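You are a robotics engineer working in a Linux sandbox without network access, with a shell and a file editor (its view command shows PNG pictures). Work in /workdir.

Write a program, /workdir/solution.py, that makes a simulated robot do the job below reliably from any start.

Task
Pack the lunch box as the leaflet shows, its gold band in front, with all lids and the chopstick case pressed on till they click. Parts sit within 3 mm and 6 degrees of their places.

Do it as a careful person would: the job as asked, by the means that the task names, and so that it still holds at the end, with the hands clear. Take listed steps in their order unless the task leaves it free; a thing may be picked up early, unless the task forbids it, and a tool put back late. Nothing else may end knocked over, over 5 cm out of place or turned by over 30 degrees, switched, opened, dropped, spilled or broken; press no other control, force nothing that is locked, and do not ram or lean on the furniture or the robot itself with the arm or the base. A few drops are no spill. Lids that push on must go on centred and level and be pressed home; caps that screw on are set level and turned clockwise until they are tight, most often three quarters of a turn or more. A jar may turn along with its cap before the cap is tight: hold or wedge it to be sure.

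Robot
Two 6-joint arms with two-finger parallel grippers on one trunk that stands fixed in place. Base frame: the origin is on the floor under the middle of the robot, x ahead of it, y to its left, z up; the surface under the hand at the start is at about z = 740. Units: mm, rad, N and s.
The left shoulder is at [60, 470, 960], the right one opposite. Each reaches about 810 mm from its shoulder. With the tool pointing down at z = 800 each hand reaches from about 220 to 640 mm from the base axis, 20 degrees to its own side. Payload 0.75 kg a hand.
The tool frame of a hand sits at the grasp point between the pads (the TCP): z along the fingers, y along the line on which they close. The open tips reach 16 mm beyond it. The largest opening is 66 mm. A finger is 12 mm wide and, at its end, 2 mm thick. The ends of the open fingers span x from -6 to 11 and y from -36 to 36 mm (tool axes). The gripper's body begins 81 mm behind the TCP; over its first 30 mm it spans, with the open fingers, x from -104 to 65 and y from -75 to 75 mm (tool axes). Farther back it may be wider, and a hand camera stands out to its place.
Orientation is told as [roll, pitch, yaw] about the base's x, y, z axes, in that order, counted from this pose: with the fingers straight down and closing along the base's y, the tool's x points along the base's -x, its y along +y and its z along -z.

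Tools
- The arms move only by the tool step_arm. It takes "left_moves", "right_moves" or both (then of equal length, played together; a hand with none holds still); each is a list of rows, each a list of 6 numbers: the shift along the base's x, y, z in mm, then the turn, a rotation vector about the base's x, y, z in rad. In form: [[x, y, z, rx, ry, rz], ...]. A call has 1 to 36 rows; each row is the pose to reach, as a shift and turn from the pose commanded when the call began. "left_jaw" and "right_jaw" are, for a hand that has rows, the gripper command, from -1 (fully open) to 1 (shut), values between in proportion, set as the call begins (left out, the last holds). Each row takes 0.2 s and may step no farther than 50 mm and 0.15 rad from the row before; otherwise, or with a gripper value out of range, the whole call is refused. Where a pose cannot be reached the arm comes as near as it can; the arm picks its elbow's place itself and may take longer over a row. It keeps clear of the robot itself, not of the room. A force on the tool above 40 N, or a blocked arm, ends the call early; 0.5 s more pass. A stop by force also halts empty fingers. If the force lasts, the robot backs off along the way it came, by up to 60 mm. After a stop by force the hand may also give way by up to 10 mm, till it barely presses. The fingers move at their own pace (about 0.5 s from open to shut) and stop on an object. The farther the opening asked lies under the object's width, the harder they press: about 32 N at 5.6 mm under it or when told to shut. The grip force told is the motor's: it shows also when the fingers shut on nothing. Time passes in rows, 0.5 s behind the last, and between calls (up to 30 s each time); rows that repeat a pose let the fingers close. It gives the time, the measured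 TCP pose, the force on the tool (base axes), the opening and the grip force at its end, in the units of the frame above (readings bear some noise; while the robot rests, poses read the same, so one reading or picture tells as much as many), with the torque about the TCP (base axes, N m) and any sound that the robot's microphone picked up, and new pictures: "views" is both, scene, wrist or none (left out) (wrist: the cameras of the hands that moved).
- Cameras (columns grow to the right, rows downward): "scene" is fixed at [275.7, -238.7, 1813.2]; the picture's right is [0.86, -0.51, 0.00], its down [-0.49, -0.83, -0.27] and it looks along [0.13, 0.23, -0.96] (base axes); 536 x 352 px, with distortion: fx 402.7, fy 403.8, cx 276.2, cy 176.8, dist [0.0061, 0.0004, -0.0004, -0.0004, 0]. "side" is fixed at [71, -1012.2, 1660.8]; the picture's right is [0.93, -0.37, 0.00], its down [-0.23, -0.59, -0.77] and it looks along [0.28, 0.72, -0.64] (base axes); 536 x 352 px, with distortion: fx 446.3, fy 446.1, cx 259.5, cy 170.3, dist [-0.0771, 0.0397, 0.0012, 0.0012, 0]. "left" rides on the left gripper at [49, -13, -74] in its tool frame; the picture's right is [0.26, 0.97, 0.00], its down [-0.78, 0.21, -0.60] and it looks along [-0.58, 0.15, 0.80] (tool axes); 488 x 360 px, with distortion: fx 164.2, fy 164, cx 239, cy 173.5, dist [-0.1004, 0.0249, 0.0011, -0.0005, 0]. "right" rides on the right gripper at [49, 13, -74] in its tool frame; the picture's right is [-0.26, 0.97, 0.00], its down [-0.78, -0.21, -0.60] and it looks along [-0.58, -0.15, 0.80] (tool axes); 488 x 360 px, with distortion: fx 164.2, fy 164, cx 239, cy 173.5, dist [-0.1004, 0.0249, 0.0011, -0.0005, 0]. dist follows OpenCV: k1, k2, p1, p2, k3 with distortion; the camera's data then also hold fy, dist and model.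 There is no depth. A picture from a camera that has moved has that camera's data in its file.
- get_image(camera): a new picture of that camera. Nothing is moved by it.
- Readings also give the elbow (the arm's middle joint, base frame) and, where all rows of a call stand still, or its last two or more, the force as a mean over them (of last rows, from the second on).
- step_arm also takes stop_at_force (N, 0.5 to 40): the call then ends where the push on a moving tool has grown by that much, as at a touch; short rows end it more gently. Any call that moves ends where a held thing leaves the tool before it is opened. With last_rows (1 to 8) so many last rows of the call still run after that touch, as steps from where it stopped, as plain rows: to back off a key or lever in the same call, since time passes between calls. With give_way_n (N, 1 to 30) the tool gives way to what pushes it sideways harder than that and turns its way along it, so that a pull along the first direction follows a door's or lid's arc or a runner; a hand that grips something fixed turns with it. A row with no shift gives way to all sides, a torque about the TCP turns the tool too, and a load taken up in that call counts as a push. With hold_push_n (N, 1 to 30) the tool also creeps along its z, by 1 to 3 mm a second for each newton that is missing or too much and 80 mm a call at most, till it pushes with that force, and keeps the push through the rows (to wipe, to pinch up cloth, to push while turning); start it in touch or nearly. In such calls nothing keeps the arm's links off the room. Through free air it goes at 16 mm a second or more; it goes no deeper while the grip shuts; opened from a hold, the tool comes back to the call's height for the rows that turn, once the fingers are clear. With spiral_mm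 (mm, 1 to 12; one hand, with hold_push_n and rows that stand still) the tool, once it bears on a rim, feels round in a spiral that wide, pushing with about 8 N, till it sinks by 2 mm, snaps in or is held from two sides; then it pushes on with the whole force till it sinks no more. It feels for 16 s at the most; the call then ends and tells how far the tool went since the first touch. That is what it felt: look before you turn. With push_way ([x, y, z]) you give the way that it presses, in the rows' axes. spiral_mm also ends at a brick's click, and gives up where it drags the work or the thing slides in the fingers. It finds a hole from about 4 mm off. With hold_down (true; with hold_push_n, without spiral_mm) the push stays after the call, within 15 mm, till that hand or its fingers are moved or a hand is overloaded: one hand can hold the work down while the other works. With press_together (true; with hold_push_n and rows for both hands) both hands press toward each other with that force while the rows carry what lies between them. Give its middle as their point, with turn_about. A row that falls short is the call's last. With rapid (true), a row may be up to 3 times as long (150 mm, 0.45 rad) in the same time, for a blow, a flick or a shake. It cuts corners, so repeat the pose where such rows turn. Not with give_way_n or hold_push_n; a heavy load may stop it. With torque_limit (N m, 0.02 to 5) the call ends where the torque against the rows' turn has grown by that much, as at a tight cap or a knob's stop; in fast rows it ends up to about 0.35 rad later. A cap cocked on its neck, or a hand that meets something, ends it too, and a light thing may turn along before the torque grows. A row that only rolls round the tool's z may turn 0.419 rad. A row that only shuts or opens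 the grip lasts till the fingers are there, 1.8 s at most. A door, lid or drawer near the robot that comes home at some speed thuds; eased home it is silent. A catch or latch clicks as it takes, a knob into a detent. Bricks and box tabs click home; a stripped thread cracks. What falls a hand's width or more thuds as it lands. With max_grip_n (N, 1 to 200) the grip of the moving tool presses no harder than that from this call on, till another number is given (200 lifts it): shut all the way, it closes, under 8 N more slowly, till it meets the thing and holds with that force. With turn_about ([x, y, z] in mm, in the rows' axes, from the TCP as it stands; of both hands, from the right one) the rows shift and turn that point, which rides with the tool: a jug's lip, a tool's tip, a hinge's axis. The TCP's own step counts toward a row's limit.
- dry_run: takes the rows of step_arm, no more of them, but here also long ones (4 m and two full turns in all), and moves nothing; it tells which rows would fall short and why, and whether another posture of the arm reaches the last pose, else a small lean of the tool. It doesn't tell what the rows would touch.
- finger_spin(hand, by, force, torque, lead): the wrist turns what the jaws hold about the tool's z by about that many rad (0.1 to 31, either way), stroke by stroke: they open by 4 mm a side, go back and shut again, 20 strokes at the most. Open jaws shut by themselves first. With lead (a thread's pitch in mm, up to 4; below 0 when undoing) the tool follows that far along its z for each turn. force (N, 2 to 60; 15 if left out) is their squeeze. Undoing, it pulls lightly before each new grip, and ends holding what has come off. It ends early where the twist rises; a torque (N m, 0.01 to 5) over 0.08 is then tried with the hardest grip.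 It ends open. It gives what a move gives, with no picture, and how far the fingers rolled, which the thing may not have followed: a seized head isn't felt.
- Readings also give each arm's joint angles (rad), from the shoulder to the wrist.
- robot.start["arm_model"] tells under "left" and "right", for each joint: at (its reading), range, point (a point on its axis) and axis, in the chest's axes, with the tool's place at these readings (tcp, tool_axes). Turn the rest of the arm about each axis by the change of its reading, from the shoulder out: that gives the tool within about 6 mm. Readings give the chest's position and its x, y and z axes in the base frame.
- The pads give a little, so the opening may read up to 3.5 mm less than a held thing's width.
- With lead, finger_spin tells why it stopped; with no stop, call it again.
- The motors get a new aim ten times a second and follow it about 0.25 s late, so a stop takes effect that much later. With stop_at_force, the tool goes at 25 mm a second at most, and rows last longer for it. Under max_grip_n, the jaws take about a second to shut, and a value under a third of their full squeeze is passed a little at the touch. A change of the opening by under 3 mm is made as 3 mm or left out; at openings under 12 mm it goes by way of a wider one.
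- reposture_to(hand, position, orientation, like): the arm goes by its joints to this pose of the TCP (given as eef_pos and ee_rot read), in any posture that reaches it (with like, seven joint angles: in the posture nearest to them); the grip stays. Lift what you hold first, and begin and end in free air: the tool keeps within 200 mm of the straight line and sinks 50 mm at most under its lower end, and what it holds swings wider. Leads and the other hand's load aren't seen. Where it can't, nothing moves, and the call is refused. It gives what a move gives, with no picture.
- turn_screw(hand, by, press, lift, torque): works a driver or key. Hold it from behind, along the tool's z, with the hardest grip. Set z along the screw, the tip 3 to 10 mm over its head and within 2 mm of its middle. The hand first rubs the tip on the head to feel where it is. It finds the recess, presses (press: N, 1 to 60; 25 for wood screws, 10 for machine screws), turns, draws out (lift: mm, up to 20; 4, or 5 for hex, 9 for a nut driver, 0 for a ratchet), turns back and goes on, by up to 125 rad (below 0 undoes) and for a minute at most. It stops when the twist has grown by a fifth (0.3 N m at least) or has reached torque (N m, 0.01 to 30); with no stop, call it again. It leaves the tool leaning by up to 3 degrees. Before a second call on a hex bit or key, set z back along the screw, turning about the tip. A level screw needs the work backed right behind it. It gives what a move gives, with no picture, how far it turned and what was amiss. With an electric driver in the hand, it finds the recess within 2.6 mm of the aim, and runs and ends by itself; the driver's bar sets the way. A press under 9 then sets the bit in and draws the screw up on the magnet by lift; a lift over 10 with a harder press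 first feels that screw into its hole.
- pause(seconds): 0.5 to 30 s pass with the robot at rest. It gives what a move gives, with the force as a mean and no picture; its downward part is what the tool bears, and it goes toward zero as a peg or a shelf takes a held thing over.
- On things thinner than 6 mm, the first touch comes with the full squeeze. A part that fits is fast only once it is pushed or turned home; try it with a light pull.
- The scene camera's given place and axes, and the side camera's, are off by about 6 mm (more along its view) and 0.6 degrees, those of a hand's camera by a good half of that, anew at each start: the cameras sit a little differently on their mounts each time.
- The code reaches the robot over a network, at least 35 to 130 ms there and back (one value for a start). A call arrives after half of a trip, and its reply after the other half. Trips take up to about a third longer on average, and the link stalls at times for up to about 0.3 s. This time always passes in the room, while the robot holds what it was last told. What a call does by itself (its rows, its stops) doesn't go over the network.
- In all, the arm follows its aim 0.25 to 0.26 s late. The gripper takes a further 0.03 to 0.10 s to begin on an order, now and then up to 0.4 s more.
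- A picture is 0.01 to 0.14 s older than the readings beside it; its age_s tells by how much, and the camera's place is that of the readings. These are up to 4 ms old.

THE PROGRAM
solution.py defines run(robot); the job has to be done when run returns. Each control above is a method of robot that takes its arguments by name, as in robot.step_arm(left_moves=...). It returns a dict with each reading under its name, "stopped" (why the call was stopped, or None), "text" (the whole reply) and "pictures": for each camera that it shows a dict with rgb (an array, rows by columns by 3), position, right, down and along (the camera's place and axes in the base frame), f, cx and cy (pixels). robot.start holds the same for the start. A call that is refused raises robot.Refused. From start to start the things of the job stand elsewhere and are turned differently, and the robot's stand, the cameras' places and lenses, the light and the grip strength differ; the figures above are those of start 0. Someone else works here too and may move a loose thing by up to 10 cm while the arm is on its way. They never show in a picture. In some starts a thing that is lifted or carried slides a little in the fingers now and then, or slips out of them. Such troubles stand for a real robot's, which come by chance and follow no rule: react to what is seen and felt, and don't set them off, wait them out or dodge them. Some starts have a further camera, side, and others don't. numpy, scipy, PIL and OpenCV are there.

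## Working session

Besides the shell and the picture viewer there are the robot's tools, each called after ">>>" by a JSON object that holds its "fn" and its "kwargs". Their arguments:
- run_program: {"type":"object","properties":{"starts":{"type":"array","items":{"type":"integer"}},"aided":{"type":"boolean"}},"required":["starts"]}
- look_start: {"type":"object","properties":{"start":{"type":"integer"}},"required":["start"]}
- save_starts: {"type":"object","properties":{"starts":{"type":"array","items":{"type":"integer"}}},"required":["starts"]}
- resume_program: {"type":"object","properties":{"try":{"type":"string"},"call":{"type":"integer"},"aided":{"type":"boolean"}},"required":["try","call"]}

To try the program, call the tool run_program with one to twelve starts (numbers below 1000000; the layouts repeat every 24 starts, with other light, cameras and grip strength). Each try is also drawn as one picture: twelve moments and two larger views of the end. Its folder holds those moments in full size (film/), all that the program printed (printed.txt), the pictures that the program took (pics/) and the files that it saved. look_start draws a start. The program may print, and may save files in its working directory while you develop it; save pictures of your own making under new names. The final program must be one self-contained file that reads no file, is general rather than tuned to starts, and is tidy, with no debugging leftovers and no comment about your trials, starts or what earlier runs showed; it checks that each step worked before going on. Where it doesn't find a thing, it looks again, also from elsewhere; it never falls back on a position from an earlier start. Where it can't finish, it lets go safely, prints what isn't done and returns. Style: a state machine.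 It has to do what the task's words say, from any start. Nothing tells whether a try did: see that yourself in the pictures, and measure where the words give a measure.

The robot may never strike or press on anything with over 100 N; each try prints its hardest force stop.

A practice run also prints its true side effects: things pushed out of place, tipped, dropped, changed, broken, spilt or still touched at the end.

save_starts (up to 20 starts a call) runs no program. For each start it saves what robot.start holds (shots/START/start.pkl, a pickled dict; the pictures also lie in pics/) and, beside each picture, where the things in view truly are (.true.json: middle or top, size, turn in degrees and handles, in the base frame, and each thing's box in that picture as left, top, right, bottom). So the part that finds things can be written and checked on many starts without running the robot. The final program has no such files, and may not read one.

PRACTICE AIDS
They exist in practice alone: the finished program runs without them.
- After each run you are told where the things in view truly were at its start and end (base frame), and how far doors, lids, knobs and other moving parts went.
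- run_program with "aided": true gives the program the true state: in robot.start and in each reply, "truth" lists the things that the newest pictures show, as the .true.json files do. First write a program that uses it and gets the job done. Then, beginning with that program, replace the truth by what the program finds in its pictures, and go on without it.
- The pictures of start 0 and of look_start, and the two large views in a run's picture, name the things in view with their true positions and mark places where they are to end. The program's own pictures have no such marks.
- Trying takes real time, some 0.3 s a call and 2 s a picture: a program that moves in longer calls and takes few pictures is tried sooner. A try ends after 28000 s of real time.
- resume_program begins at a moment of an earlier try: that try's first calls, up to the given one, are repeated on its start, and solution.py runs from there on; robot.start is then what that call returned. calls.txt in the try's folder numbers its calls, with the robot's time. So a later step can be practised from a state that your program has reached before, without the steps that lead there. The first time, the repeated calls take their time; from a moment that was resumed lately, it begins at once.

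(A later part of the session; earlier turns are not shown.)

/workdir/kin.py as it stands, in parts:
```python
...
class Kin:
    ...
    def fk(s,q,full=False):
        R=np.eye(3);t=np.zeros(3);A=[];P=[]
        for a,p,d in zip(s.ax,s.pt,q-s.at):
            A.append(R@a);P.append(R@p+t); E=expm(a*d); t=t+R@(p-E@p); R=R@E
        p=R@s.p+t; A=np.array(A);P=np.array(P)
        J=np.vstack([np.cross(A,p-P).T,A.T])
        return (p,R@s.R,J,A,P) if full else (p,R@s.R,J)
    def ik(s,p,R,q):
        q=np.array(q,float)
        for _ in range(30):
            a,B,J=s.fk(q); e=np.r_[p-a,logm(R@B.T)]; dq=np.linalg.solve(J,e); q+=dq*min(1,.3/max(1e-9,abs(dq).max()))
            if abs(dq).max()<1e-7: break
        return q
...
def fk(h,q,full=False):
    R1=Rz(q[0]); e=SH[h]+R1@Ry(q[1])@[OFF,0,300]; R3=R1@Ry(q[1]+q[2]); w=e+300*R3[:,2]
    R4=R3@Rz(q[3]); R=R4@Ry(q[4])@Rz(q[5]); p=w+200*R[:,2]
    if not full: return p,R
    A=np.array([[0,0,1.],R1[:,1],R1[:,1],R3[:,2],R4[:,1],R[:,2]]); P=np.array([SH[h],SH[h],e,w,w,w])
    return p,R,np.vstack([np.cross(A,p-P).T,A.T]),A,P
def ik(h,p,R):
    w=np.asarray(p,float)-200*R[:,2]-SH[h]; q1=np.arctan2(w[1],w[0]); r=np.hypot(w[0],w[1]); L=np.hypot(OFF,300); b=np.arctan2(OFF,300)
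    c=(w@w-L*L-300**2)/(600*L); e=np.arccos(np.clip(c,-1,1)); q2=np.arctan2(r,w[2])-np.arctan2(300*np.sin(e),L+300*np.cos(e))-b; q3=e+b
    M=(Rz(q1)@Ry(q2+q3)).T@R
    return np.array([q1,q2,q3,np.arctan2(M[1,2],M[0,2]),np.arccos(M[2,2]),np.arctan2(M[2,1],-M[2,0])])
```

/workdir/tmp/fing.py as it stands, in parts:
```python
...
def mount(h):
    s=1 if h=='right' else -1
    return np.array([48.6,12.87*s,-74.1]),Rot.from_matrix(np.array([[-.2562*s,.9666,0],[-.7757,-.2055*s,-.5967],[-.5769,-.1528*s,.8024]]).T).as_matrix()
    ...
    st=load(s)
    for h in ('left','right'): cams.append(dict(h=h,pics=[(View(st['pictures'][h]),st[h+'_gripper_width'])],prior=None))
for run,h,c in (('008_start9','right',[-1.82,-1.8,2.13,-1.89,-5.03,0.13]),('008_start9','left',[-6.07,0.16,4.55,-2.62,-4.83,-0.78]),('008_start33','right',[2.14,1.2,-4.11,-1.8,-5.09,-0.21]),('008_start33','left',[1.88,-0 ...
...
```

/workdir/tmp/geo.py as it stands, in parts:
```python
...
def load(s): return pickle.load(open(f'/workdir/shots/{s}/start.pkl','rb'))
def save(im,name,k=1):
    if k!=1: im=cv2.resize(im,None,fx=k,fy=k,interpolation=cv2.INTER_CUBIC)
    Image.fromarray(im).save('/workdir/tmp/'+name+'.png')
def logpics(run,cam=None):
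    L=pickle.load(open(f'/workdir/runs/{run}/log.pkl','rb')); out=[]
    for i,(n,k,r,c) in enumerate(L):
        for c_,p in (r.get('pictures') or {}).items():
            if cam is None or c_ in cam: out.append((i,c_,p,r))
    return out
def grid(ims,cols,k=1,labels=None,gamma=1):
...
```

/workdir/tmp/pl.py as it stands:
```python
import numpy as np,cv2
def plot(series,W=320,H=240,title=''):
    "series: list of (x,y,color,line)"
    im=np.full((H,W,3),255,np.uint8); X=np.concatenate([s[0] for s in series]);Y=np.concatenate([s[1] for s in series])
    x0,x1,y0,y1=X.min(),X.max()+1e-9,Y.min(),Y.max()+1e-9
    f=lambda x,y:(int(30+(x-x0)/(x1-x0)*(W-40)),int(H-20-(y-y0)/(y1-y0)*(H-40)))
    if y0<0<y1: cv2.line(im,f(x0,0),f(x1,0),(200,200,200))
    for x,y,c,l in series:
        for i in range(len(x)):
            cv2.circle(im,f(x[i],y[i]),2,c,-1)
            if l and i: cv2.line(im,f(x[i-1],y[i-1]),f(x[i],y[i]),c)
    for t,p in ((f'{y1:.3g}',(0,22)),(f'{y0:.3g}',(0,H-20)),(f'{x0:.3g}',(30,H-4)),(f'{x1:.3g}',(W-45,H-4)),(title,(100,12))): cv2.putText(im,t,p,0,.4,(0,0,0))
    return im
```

View /workdir/tmp/a.png

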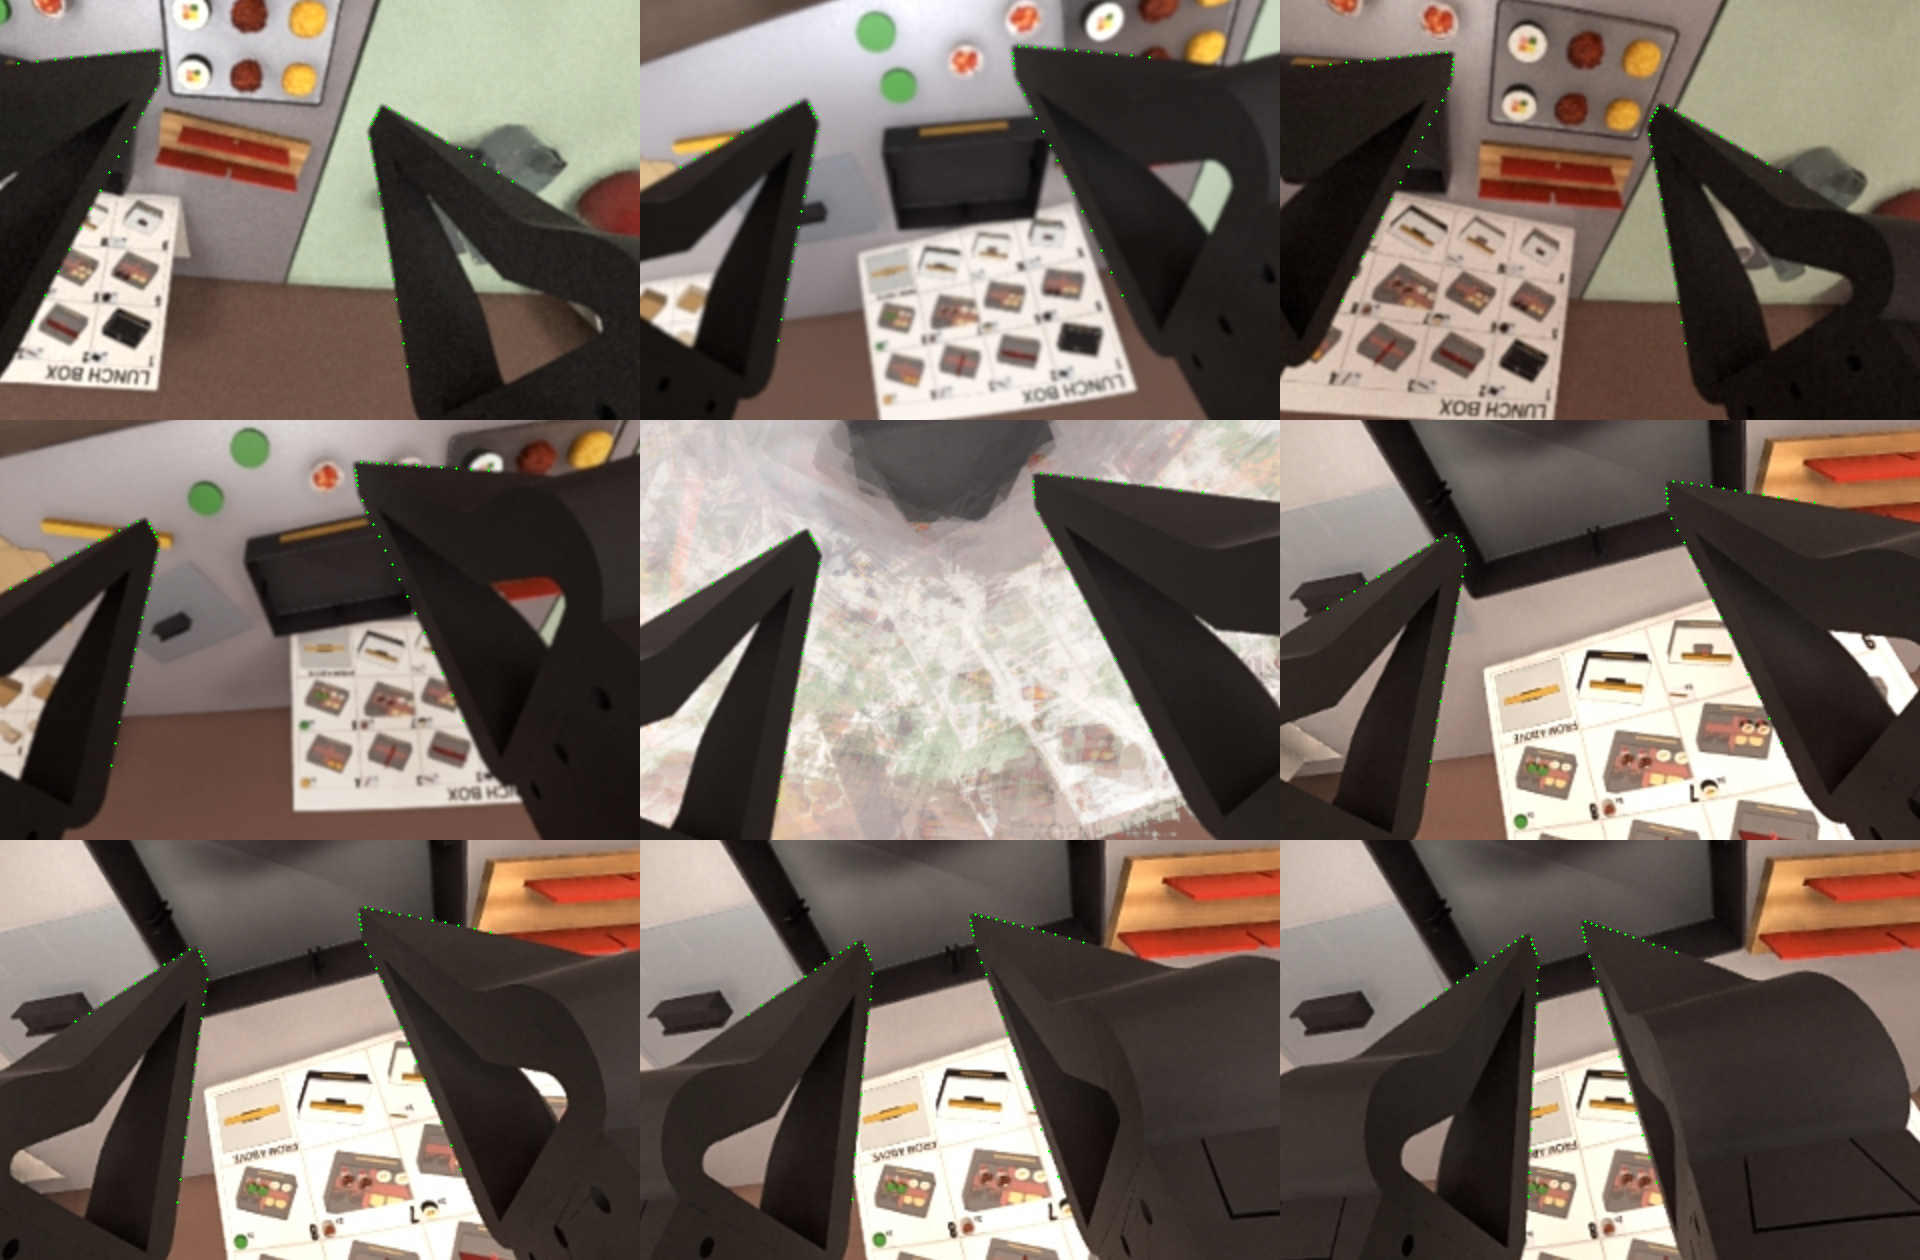

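```bash
cd /workdir/tmp; cat > e7.py <<'E'
from geo import *
from vis import *
from pl import plot
np.set_printoptions(suppress=True,precision=1,linewidth=170)
def rot(r): return Rot.from_euler('xyz',r).as_matrix()@np.diag([-1.,1,-1])
ims=[]
for run in ('009_start9','009_start10'):
  L=pickle.load(open(f'/workdir/runs/{run}/log.pkl','rb'))
  for h in ('left','right'):
    D=[];T=[]
    for n,k,r,c in L:
        if k and h+'_moves' in k:
            q=ik(h,np.array(r[h+'_eef_pos']),rot(r[h+'_ee_rot'])); J=fk(h,q,True)[2]; D.append((ik(h,*c[h])-q)*1000); T.append(-J.T@np.r_[np.array(r[h+'_force'])/1000,r[h+'_wrist_torque']])
    D=np.array(D);T=np.array(T)
    for j in range(6): ims.append(plot([(D[:106,j],T[:106,j],(255,0,0),0),(D[106:,j],T[106:,j],(0,0,255),0)],title=f'{run[4:]} {h} q{j+1} k={np.polyfit(D[:,j],T[:,j],1)[0]*1000:.0f}'))
save(grid(ims,6),'a')
E
python e7.py
```

```text
(no output)
```

View /workdir/tmp/a.png

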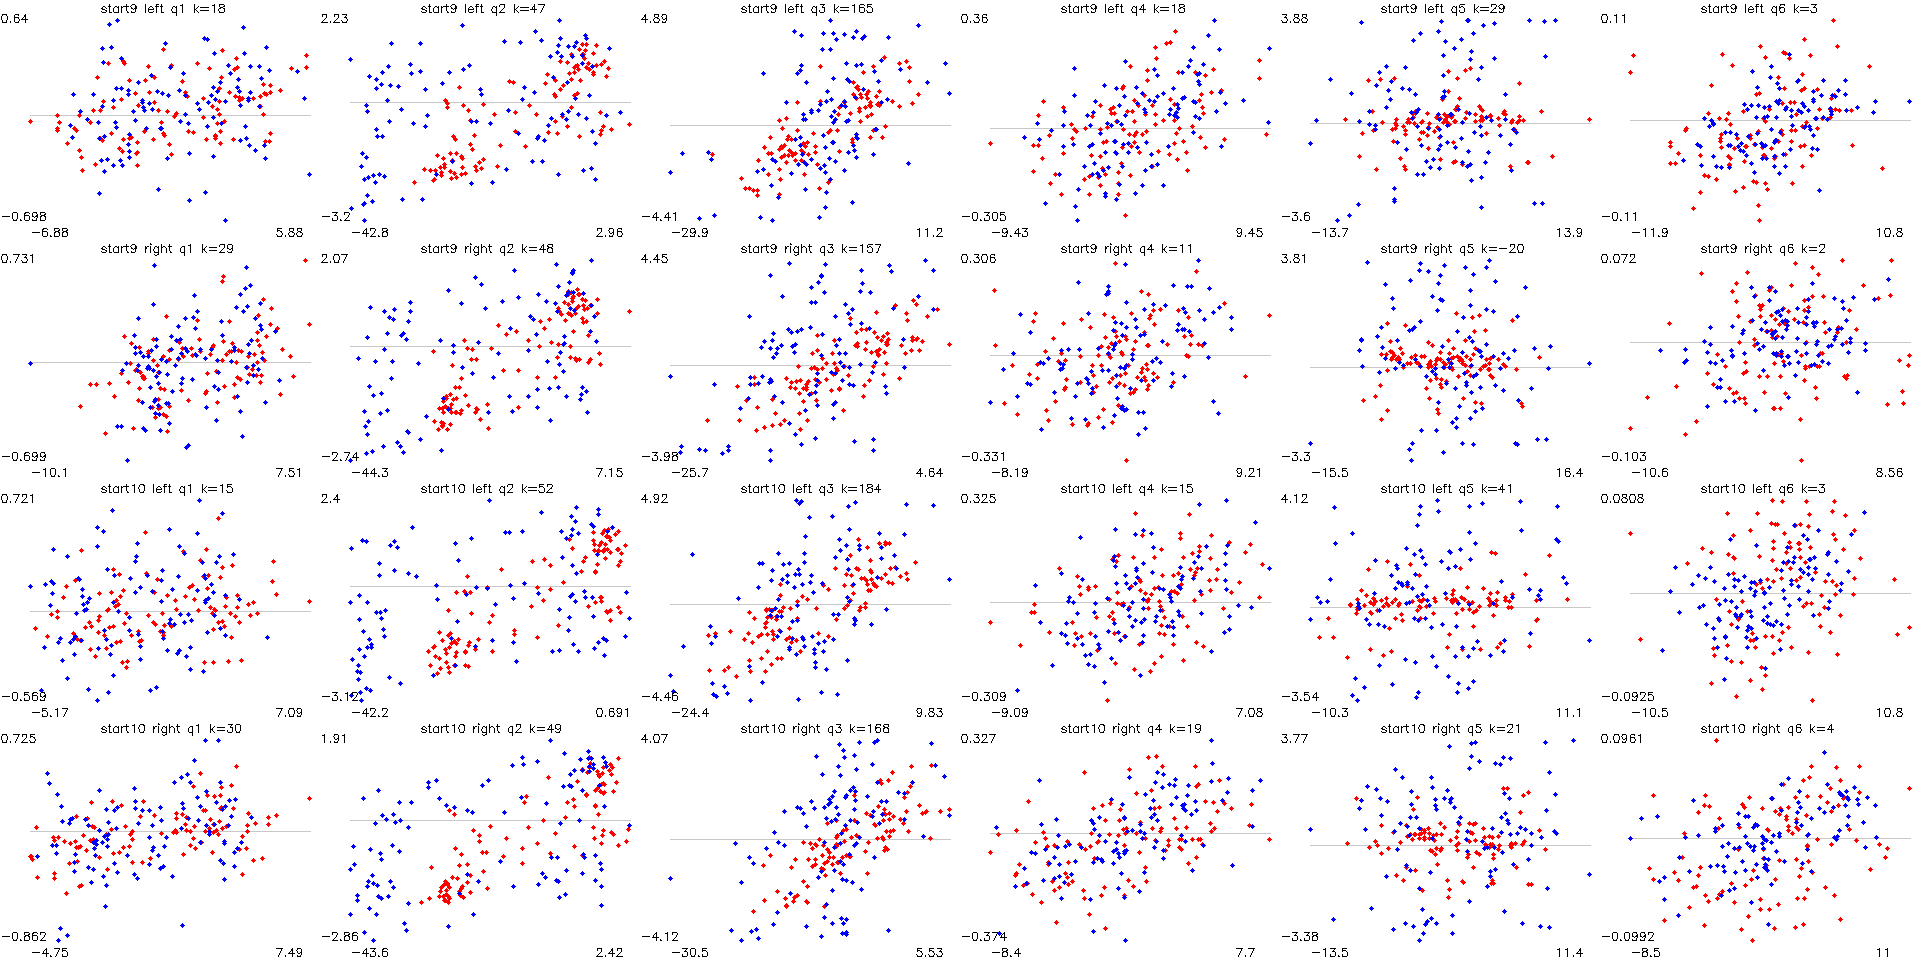

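```bash
mkdir -p /workdir/src; cd /workdir/src; cat > a_base.py <<'E'
"""Pack the lunch box as its leaflet shows.

The hand cameras first calibrate both arms against the box rim and the fingertips.  A state machine then
brings the box within reach of both arms and works through the leaflet, measuring each part just before it
is taken and again after it is put down.  Units are mm, rad and N; a pose is a pair (position, rotation).
"""
import itertools
from dataclasses import dataclass, field

import cv2
import numpy as np
from scipy.ndimage import map_coordinates
from scipy.optimize import least_squares
from scipy.spatial.transform import Rotation

TABLE = 740.0
UP = np.array([0.0, 0.0, 1.0])


class Failed(Exception):
    """A step could not be done; the message tells what is left undone."""


# ---------------------------------------------------------------- geometry

def turn(vector):
    """Rotation matrix of a rotation vector."""
    return cv2.Rodrigues(np.array(vector, float))[0]


def turn_of(matrix):
    """Rotation vector of a rotation matrix."""
    return Rotation.from_matrix(matrix).as_rotvec()


def rot_z(angle):
    c, s = np.cos(angle), np.sin(angle)
    return np.array([[c, -s, 0.0], [s, c, 0.0], [0.0, 0.0, 1.0]])


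def rot_y(angle):
    c, s = np.cos(angle), np.sin(angle)
    return np.array([[c, 0.0, s], [0.0, 1.0, 0.0], [-s, 0.0, c]])


def wrap(angle, period=2 * np.pi):
    return (angle + period / 2) % period - period / 2


def length(vector):
    return float(np.linalg.norm(vector))


def flat_pose(x, y, z, yaw=0.0):
    return np.array([x, y, z], float), rot_z(yaw)


def yaw_of(pose):
    return float(np.arctan2(pose[1][1, 0], pose[1][0, 0]))


def compose(a, b):
    return a[0] + a[1] @ b[0], a[1] @ b[1]


def inverse(a):
    return -a[1].T @ a[0], a[1].T


def apply(pose, points):
    return pose[0] + np.asarray(points, float) @ pose[1].T


def nudged(pose, step):
    """The pose shifted by step[:3] and turned about its own origin by step[3:], in the outer axes."""
    return pose[0] + step[:3], turn(step[3:]) @ pose[1]


def difference(a, b):
    """The step that nudges pose b into pose a."""
    return np.r_[a[0] - b[0], turn_of(a[1] @ b[1].T)]


def raised(pose, height):
    return pose[0] + height * UP, pose[1]


def hand_turn(yaw, lean=0.0):
    """Fingers down with the camera's side toward yaw; lean tips the hand over toward the camera's side."""
    return rot_z(yaw) @ rot_y(lean) @ np.diag([1.0, -1.0, -1.0])


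E
cat > b_arm.py <<'E'
# ---------------------------------------------------------------- the arms

UPPER_ARM = np.array([59.5, 0.0, 300.0])
FOREARM, HAND = 300.0, 200.0
ELBOW_OFFSET = np.arctan2(UPPER_ARM[0], UPPER_ARM[2])
MOST_REACH = 596.0                                  # shoulder to wrist, short of a straight elbow
JOINT_LOW = np.array([-2.9, -1.0, 0.3, -1.5, 0.25, -2.95])
JOINT_HIGH = np.array([2.9, 1.205, 2.6, 1.5, 2.15, 2.95])
OPEN = 66.0
TIP = np.array([2.5, 0.0, 16.0])                    # middle between the fingertips, tool axes


def forward(shoulder, q):
    swing = rot_z(q[0])
    fore = swing @ rot_y(q[1] + q[2])
    tool = fore @ rot_z(q[3]) @ rot_y(q[4]) @ rot_z(q[5])
    return shoulder + swing @ rot_y(q[1]) @ UPPER_ARM + FOREARM * fore[:, 2] + HAND * tool[:, 2], tool


def backward(shoulder, pose):
    """Joint angles (elbow up) for a tool pose."""
    wrist = pose[0] - HAND * pose[1][:, 2] - shoulder
    upper = length(UPPER_ARM)
    bend = np.arccos(np.clip((wrist @ wrist - upper ** 2 - FOREARM ** 2) / (2 * upper * FOREARM), -1, 1))
    swing = np.arctan2(wrist[1], wrist[0])
    lift = (np.arctan2(np.hypot(wrist[0], wrist[1]), wrist[2]) - ELBOW_OFFSET
            - np.arctan2(FOREARM * np.sin(bend), upper + FOREARM * np.cos(bend)))
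    m = (rot_z(swing) @ rot_y(lift + bend + ELBOW_OFFSET)).T @ pose[1]
    return np.array([swing, lift, bend + ELBOW_OFFSET, np.arctan2(m[1, 2], m[0, 2]),
                     np.arccos(np.clip(m[2, 2], -1, 1)), np.arctan2(m[2, 1], -m[2, 0])])


class Arm:
    """One arm, moved by true poses: it makes up for its encoders' offsets and for its joints' friction."""

    def __init__(self, robot, side):
        self.robot, self.side = robot, side
        self.sign = 1 if side == "left" else -1
        self.shoulder = np.array([60.0, 470.0 * self.sign, 960.0])
        self.offset = np.zeros(6)                   # true joint angles less the read ones
        self.way = np.ones(6)                       # the way that each joint last moved
        self.trim = np.zeros((2, 6))                # learnt lag of each joint, going back and going forth
        self.sounds = []
        self.read(robot.start)
        self.command = forward(self.shoulder, self.q)
        picture = robot.start["pictures"][side]
        self.mount = compose(inverse(self.command), camera_pose(picture))

    def read(self, reply):
        self.reply = reply
        tool = Rotation.from_euler("xyz", reply[self.side + "_ee_rot"]).as_matrix() @ np.diag([-1.0, 1.0, -1.0])
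        self.q = backward(self.shoulder, (np.array(reply[self.side + "_eef_pos"], float), tool))
        self.width = reply[self.side + "_gripper_width"]
        self.force = np.array(reply[self.side + "_force"], float)

    @property
    def pose(self):
        return forward(self.shoulder, self.q + self.offset)

    def joints(self, pose):
        """The readings at which the tool truly has this pose."""
        return backward(self.shoulder, pose) - self.offset

    def margin(self, pose):
        """How well the pose lies within reach, roughly in mm; below zero it is out of reach."""
        room = MOST_REACH - length(pose[0] - HAND * pose[1][:, 2] - self.shoulder)
        q = self.joints(pose)
        return min(room, 400 * (q - JOINT_LOW).min(), 400 * (JOINT_HIGH - q).min())

    def jacobian(self, q, point):
        """Step of a point that rides with the tool, and the tool's turn, for each radian of each joint."""
        def at(angles):
            return compose(forward(self.shoulder, angles + self.offset), (point, np.eye(3)))
        return np.array([difference(at(q + 1e-4 * e), at(q)) for e in np.eye(6)]).T / 1e-4

    def lag(self, q, way):
        """How far the command has to lead joints that move this way."""
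        pose = forward(self.shoulder, q)
        radius = length((pose[0] - HAND * pose[1][:, 2] - self.shoulder)[:2])
        back = np.array([-0.003, -radius * 7e-5, -0.011, -0.0015, -0.0025, -0.0025])
        forth = np.array([0.003, -0.003, -0.002, 0.0015, 0.0025, 0.0025])
        return np.where(way > 0, forth + self.trim[1], back + self.trim[0])

    def send(self, commands, **options):
        """Play commanded joint angles, one row each, split up where a row would be too long."""
        poses, last = [], self.command
        for q in commands:
            pose = forward(self.shoulder, q)
            step = difference(pose, last)
            parts = int(max(length(step[:3]) / 48, length(step[3:]) / 0.14)) + 1
            poses += [nudged(last, step * (i + 1) / parts) for i in range(parts)]
            last = pose
        while poses:
            count = len(poses) if len(poses) <= 36 else 18
            batch, poses = poses[:count], poses[count:]
            rows = [difference(pose, self.command).tolist() for pose in batch]
            self.command = batch[-1]
            self.read(self.robot.step_arm(**{self.side + "_moves": rows}, **options))
            if self.reply["stopped"] or any("out of reach" in key for key in self.reply):
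                self.restart()
                return False
        return True

    def restart(self):
        """Make the commanded pose known again, where the arm stands."""
        self.command = forward(self.shoulder, self.q + self.lag(self.q, np.ones(6)))
        angles = Rotation.from_matrix(self.command[1] @ np.diag([-1.0, 1.0, -1.0])).as_euler("xyz")
        self.read(self.robot.reposture_to(hand=self.side, position=self.command[0].tolist(),
                                          orientation=angles.tolist()))

    def follow(self, goals, free=True, **options):
        """Lead the joints through these readings.  In free air, what they then lack trims the lag."""
        command, last = backward(self.shoulder, self.command), self.q
        moved, commands = np.zeros(6, bool), []
        for q in goals:
            moving = abs(q - last) > 0.001
            self.way = np.where(moving, np.sign(q - last), self.way)
            command = np.where(moving | moved, q + self.lag(q, self.way), command)
            moved |= moving
            last = np.where(moving, q, last)
            commands.append(command)
        done = self.send(commands, **options)
        if free and done:
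            joints = np.flatnonzero(moved)
            self.trim[(self.way[joints] > 0).astype(int), joints] += 0.4 * np.clip(goals[-1] - self.q, -0.01, 0.01)[joints]
        return done

    def line(self, start, end, pace):
        """Readings along a straight line, pace mm a row; the wrist's roll goes the way that its joint allows."""
        a, b = self.joints(start), self.joints(end)
        roll = b[5] - a[5]
        step = difference((end[0], end[1] @ rot_z(-roll)), start)
        rows = int(max(length(step[:3]), 280 * length(step[3:]), 200 * abs(roll)) / pace) + 1
        path = []
        for share in np.arange(1, rows + 1) / rows:
            position, tool = nudged(start, step * share)
            path.append(self.joints((position, tool @ rot_z(roll * share))))
        return path

    def move(self, *poses, pace=30.0, free=True, **options):
        """Go through these poses on straight lines."""
        stops = (self.pose,) + poses
        return self.follow([q for a, b in zip(stops, poses) for q in self.line(a, b, pace)], free, **options)

    def settle(self, pose, point=TIP, within=(0.6, 2.0, 0.012), tries=8):
        """Correct in free air till a point of the tool is where it lies in this pose (across, in height, in turn)."""
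        goal = compose(pose, (point, np.eye(3)))
        scale = np.array([within[0], within[0], within[1], within[2], within[2], within[2]])
        for attempt in range(tries + 1):
            error = difference(goal, compose(self.pose, (point, np.eye(3)))) / scale
            if max(length(error[:2]), abs(error[2:]).max()) < 1:
                return True
            if attempt < tries:
                weighted = self.jacobian(self.q, point) / scale[:, None]
                reluctance = np.array([20.0, 30.0 if abs(error[2]) > 0.8 else 500.0, 40.0, 20.0, 20.0, 20.0])
                step = np.linalg.solve(weighted.T @ weighted + np.diag(reluctance ** 2), weighted.T @ error)
                self.follow([self.q + step])
        return False

    def grip(self, width, force=200.0, rows=3):
        """Set the opening, or shut with width 0, and wait for the fingers."""
        jaw = float(np.clip(1 - width / 33.0, -1, 1))
        self.send([backward(self.shoulder, self.command)] * rows, max_grip_n=force, **{self.side + "_jaw": jaw})

    def look(self):
        """A picture from this hand, at rest."""
        self.read(self.robot.pause(seconds=0.5))
        return View(self.robot.get_image(camera=self.side)["pictures"][self.side], self)


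E
cat > c_view.py <<'E'
# ---------------------------------------------------------------- pictures

# A finger's outline as the camera sees it, and corners of its hull; y counts from the pad.
FINGER_OUTLINE = np.array([[-24.1, 5.85, -45.0], [-2.2, -0.1, 16.0], [7.9, 0.1, 16.0], [15.2, 17.55, -22.0]])
FINGER_HULL = np.vstack([FINGER_OUTLINE, [[-27, 6, -58], [-27, 26, -58], [24, 5, -50], [24, 26, -42], [14, 26, -66],
                                          [-14, 6, -75]]])


def camera_pose(picture):
    axes = np.array([picture["right"], picture["down"], picture["along"]], float).T
    return np.array(picture["position"], float), Rotation.from_matrix(axes).as_matrix()


def sample(image, pixels):
    return map_coordinates(image, [pixels[..., 1], pixels[..., 0]], order=1, mode="nearest")


class View:
    """A hand camera's picture with the arm's readings, so that it follows each new calibration."""

    def __init__(self, picture, arm):
        self.arm, self.q, self.width = arm, arm.q, arm.width
        self.rgb = np.asarray(picture["rgb"], np.float32)
        self.focal = np.array([picture["f"], picture.get("fy", picture["f"])])
        self.centre = np.array([picture["cx"], picture["cy"]])
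        self.distortion = np.array(picture.get("dist", np.zeros(5)), float)
        self.update()

    def update(self):
        self.tool = forward(self.arm.shoulder, self.q + self.arm.offset)
        self.camera = compose(self.tool, self.arm.mount)
        self.hidden = np.zeros(self.rgb.shape[:2], np.float32)
        for side in (1, -1):
            self.hide(apply(self.tool, (FINGER_HULL + [0, self.width / 2, 0]) * [1, side, 1]))
        self.hidden[-40:] = 1

    def hide(self, corners, margin=3):
        """Leave out the part of the picture that a convex body with these corners covers."""
        a, b = np.triu_indices(len(corners), 1)
        points = corners[a] + np.linspace(0, 1, 7)[:, None, None] * (corners[b] - corners[a])
        hull = cv2.convexHull(np.clip(self.project(points.reshape(-1, 3)), -900, 1400).round().astype(np.int32))
        cv2.fillConvexPoly(self.hidden, hull, 1.0)
        cv2.polylines(self.hidden, [hull], True, 1.0, 2 * margin)

    def project(self, points):
        local = (points - self.camera[0]) @ self.camera[1]
        across = np.hypot(local[..., 0], local[..., 1])
        depth = np.maximum(local[..., 2], across / 2.4 + 1e-6)
        x, y = local[..., 0] / depth, local[..., 1] / depth
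        k1, k2, p1, p2, k3 = self.distortion
        r2 = x * x + y * y
        gain = 1 + r2 * (k1 + r2 * (k2 + r2 * k3))
        return np.stack([x * gain + 2 * p1 * x * y + p2 * (r2 + 2 * x * x),
                         y * gain + p1 * (r2 + 2 * y * y) + 2 * p2 * x * y], -1) * self.focal + self.centre

    def shows(self, pixels, hidden=None):
        height, width = self.hidden.shape
        inside = (pixels > 1).all(-1) & (pixels[..., 0] < width - 2) & (pixels[..., 1] < height - 2)
        return inside & (sample(self.hidden if hidden is None else hidden, pixels) == 0)

    def darkness(self):
        return -cv2.GaussianBlur(self.rgb.mean(2), (0, 0), 0.6) / 120


def polyline(corners, outward, spacing=5.0, trim=2.0):
    """Points along straight edges, with their directions and a way out of the body for each."""
    rows = []
    for (a, b), out in zip(corners, outward):
        a, b = np.array(a, float), np.array(b, float)
        size = length(b - a)
        for t in np.linspace(trim, size - trim, max(2, int(size / spacing))):
            rows.append([a + (b - a) * t / size, (b - a) / size, out])
    return np.array(rows, float).reshape(-1, 3, 3)


def block_outline(low, high, eye, feet=True, spacing=5.0):
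    """The silhouette of a block between two corners, seen from eye; without feet, its top edges alone."""
    low, high = np.array(low, float), np.array(high, float)
    edges, outward = [], []
    for axis, (s, t) in itertools.product(range(3), itertools.product((-1, 1), repeat=2)):
        u, v = (axis + 1) % 3, (axis + 2) % 3
        out = np.zeros(3)
        out[u], out[v] = s, t
        a, b = np.where(out > 0, high, low), np.where(out < 0, low, high)
        if (s * (eye[u] - a[u]) > 0) != (t * (eye[v] - a[v]) > 0) and (feet or out[2] > 0):
            edges.append((a, b))
            outward.append(out)
    return polyline(edges, outward, spacing)


@dataclass
class Fit:
    pose: tuple
    information: np.ndarray     # about a step of the pose
    support: float              # share of the outline in view that lies on an edge
    count: int                  # points that do


def find_edges(view, image, pose, outline, reach, least, hidden=None):
    """For each point of an outline, the nearby place where the image falls most steeply on the way out."""
    points = apply(pose, outline[:, 0])
    pixels = view.project(points)
    along = view.project(points + 0.5 * outline[:, 1] @ pose[1].T) - pixels
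    normals = along[:, ::-1] * [1, -1] / (np.linalg.norm(along, axis=1, keepdims=True) + 1e-9)
    out = view.project(points + 0.5 * outline[:, 2] @ pose[1].T) - pixels
    normals *= np.sign((out * normals).sum(1))[:, None]
    steps = np.arange(-reach - 1, reach + 1.01, 0.5)
    probes = pixels[:, None] + steps[:, None] * normals[:, None]
    profile, shown = sample(image, probes), view.shows(probes, hidden)
    fall = (profile[:, :-2] - profile[:, 2:]) * (shown[:, :-2] & shown[:, 2:])
    best = np.clip((fall * (1 - 0.4 * abs(steps[1:-1]) / reach)).argmax(1), 1, fall.shape[1] - 2)
    before, peak, after = (fall[np.arange(len(best)), best + k] for k in (-1, 0, 1))
    shift = steps[1:-1][best] + np.clip(0.25 * (before - after) / np.minimum(before - 2 * peak + after, -1e-6), -.5, .5)
    found = (peak > least) & (before > 0) & (after > 0)
    return outline[found, 0], normals[found], (pixels + shift[:, None] * normals)[found], int(shown[:, len(steps) // 2].sum())


def fit_outline(sights, outline, pose, spread, reaches=(8, 4, 2.5), least=0.08, roughness=0.4, hidden=None):
    """Move a body's pose till its outline lies on the edges in these (view, image) pairs.

    outline(eye) gives it in the body's axes.  spread is how far the given pose may be off, along and about
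    the base's axes.  reaches are the widths searched, in pixels; roughness is how far true edges stray.
    """
    guess, prior = pose, np.diag(1 / np.square(spread))
    information, errors, shown = np.zeros((6, 6)), np.zeros(0), 0
    for reach in reaches:
        edges = [(view,) + find_edges(view, image, pose, outline(apply(inverse(pose), view.camera[0])), reach, least, hidden)
                 for view, image in sights]
        shown = sum(edge[4] for edge in edges)

        def misses(trial):
            return np.concatenate([((view.project(apply(trial, points)) - targets) * normals).sum(1)
                                   for view, points, normals, targets, _ in edges])
        errors = misses(pose)
        slope = np.array([(misses(nudged(pose, 1e-4 * e)) - errors) / 1e-4 for e in np.eye(6)]).T
        for width in np.geomspace(reach, max(roughness, reach / 6), 6):
            weights = 1 / (1 + (errors / (2 * width)) ** 2) ** 2 / (2 * max(roughness, width / 3)) ** 2
            information = slope.T @ (slope * weights[:, None])
            pull = slope.T @ (weights * errors) + prior @ difference(pose, guess)
            pose = nudged(pose, -np.linalg.solve(information + prior, pull))
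            errors = misses(pose)
    count = int((abs(errors) < 2 * roughness).sum())
    return Fit(pose, information, count / max(shown, 1), count)


def finger_outline(width):
    edges, outward = [], []
    for side in (1, -1):
        corners = (FINGER_OUTLINE + [0, width / 2, 0]) * [1, side, 1]
        edges += zip(corners[:-1], corners[1:])
        outward += [[-1, -side, 0], [0, -side, 1], [1, side, 1]]
    return polyline(edges, outward, spacing=2.5)


def calibrate_mount(arm, views):
    """Find how the camera sits on the hand, from the open fingers against the brightest of many backgrounds."""
    view = views[0]
    image = np.percentile([v.darkness() for v in views], 15, axis=0).astype(np.float32)
    image = np.maximum(image, np.percentile(image, 90) - 0.6)
    outline = finger_outline(view.width)
    fit = fit_outline([(view, image)], lambda eye: outline, view.tool, [4] * 3 + [0.005] * 3, (20, 12, 6, 3, 2),
                      least=0.05, roughness=0.25, hidden=np.zeros_like(image))
    arm.mount = compose(inverse(fit.pose), view.camera)
    return fit


E
cat > build.sh <<'E'
#!/bin/sh
cd /workdir/src; cat [a-z]_*.py > ../core.py
E
chmod +x build.sh; ./build.sh; cd ../tmp; cat > rep.py <<'E'
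"replay helpers: Views from logs"
import sys; sys.path.insert(0,'/workdir')
import pickle, numpy as np, cv2
import core as C
from geo import save, grid, load
np.set_printoptions(suppress=True,precision=2,linewidth=170)
class Fake:
    def __init__(s,start): s.start=start
def arms_of(start): return {h:C.Arm(Fake(start),h) for h in ('left','right')}
def views_of(run):
    L=pickle.load(open(f'/workdir/runs/{run}/log.pkl','rb')); A=arms_of(L[0][2]); V=[]
    for i,e in enumerate(L):
        r=e[2]
        if 'left_eef_pos' in r:
            for a in A.values(): a.read(r)
        for c,p in (r.get('pictures') or {}).items():
            if c in A: v=C.View(p,A[c]); v.i=i; V.append(v)
    return L,A,V
def draw(v,pts=(),k=1,mask=True,gamma=.8):
    im=255*(v.rgb/255)**gamma
    if mask: im[v.hidden>0]=im[v.hidden>0]*.8+[0,0,50]
    im=cv2.resize(im.clip(0,255).astype(np.uint8),None,fx=k,fy=k,interpolation=cv2.INTER_CUBIC)
    for X,c in pts:
        for u in v.project(np.array(X).reshape(-1,3)): cv2.circle(im,tuple(int(round((x+.5)*k-.5)) for x in u),1 if k>1 else 0,c,-1)
    return im
E
cat > t1.py <<'E'
from rep import *
for s in range(24):
    st=load(s); A=arms_of(st)
    for h,a in A.items():
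        sg=np.array([-1,1,1,-1,1,-1]) if h=='left' else 1
        e=abs(a.q-np.array(st[h+'_joint angles'])[[0,1,3,4,5,6]]*sg).max()
        if e>.006: print(s,h,e)
ims=[]
for run in ('008_start9','008_start33'):
    L,A,V=views_of(run)
    for h,a in A.items():
        W=[v for v in V if v.arm is a][1:9]; m0=a.mount; f=C.calibrate_mount(a,W); print(h,a.mount[0]-[48.6,-12.87*a.sign,-74.1],C.difference(a.mount,m0)[3:]*1000,f.support,f.count)
        W[0].update(); ims.append(draw(W[0],[(C.apply(W[0].tool,C.finger_outline(66)[:,0]),(0,255,0))]))
L,A,V=views_of('006_start58'); a=A['right']; W=[v for v in V if v.arm is a and v.width>65]; print(len(W)); C.calibrate_mount(a,W)
for v in V:
    if 11<=v.i<=14: v.update(); ims.append(draw(v))
save(grid(ims,4),'a')
E
python t1.py
```

```text
left [-6.36 -0.24  6.93] [-4.94 -2.4  -5.96] 0.782608695652174 72
right [-3.17 -1.13  7.26] [ 0.13 -0.28  3.4 ] 0.7934782608695652 73
left [ 2.58 -0.99 -0.05] [-2.35 -0.42 -9.66] 0.8478260869565217 78
right [ 0.41  1.42 -1.32] [-1.97  2.15  5.47] 0.8260869565217391 76
3
```

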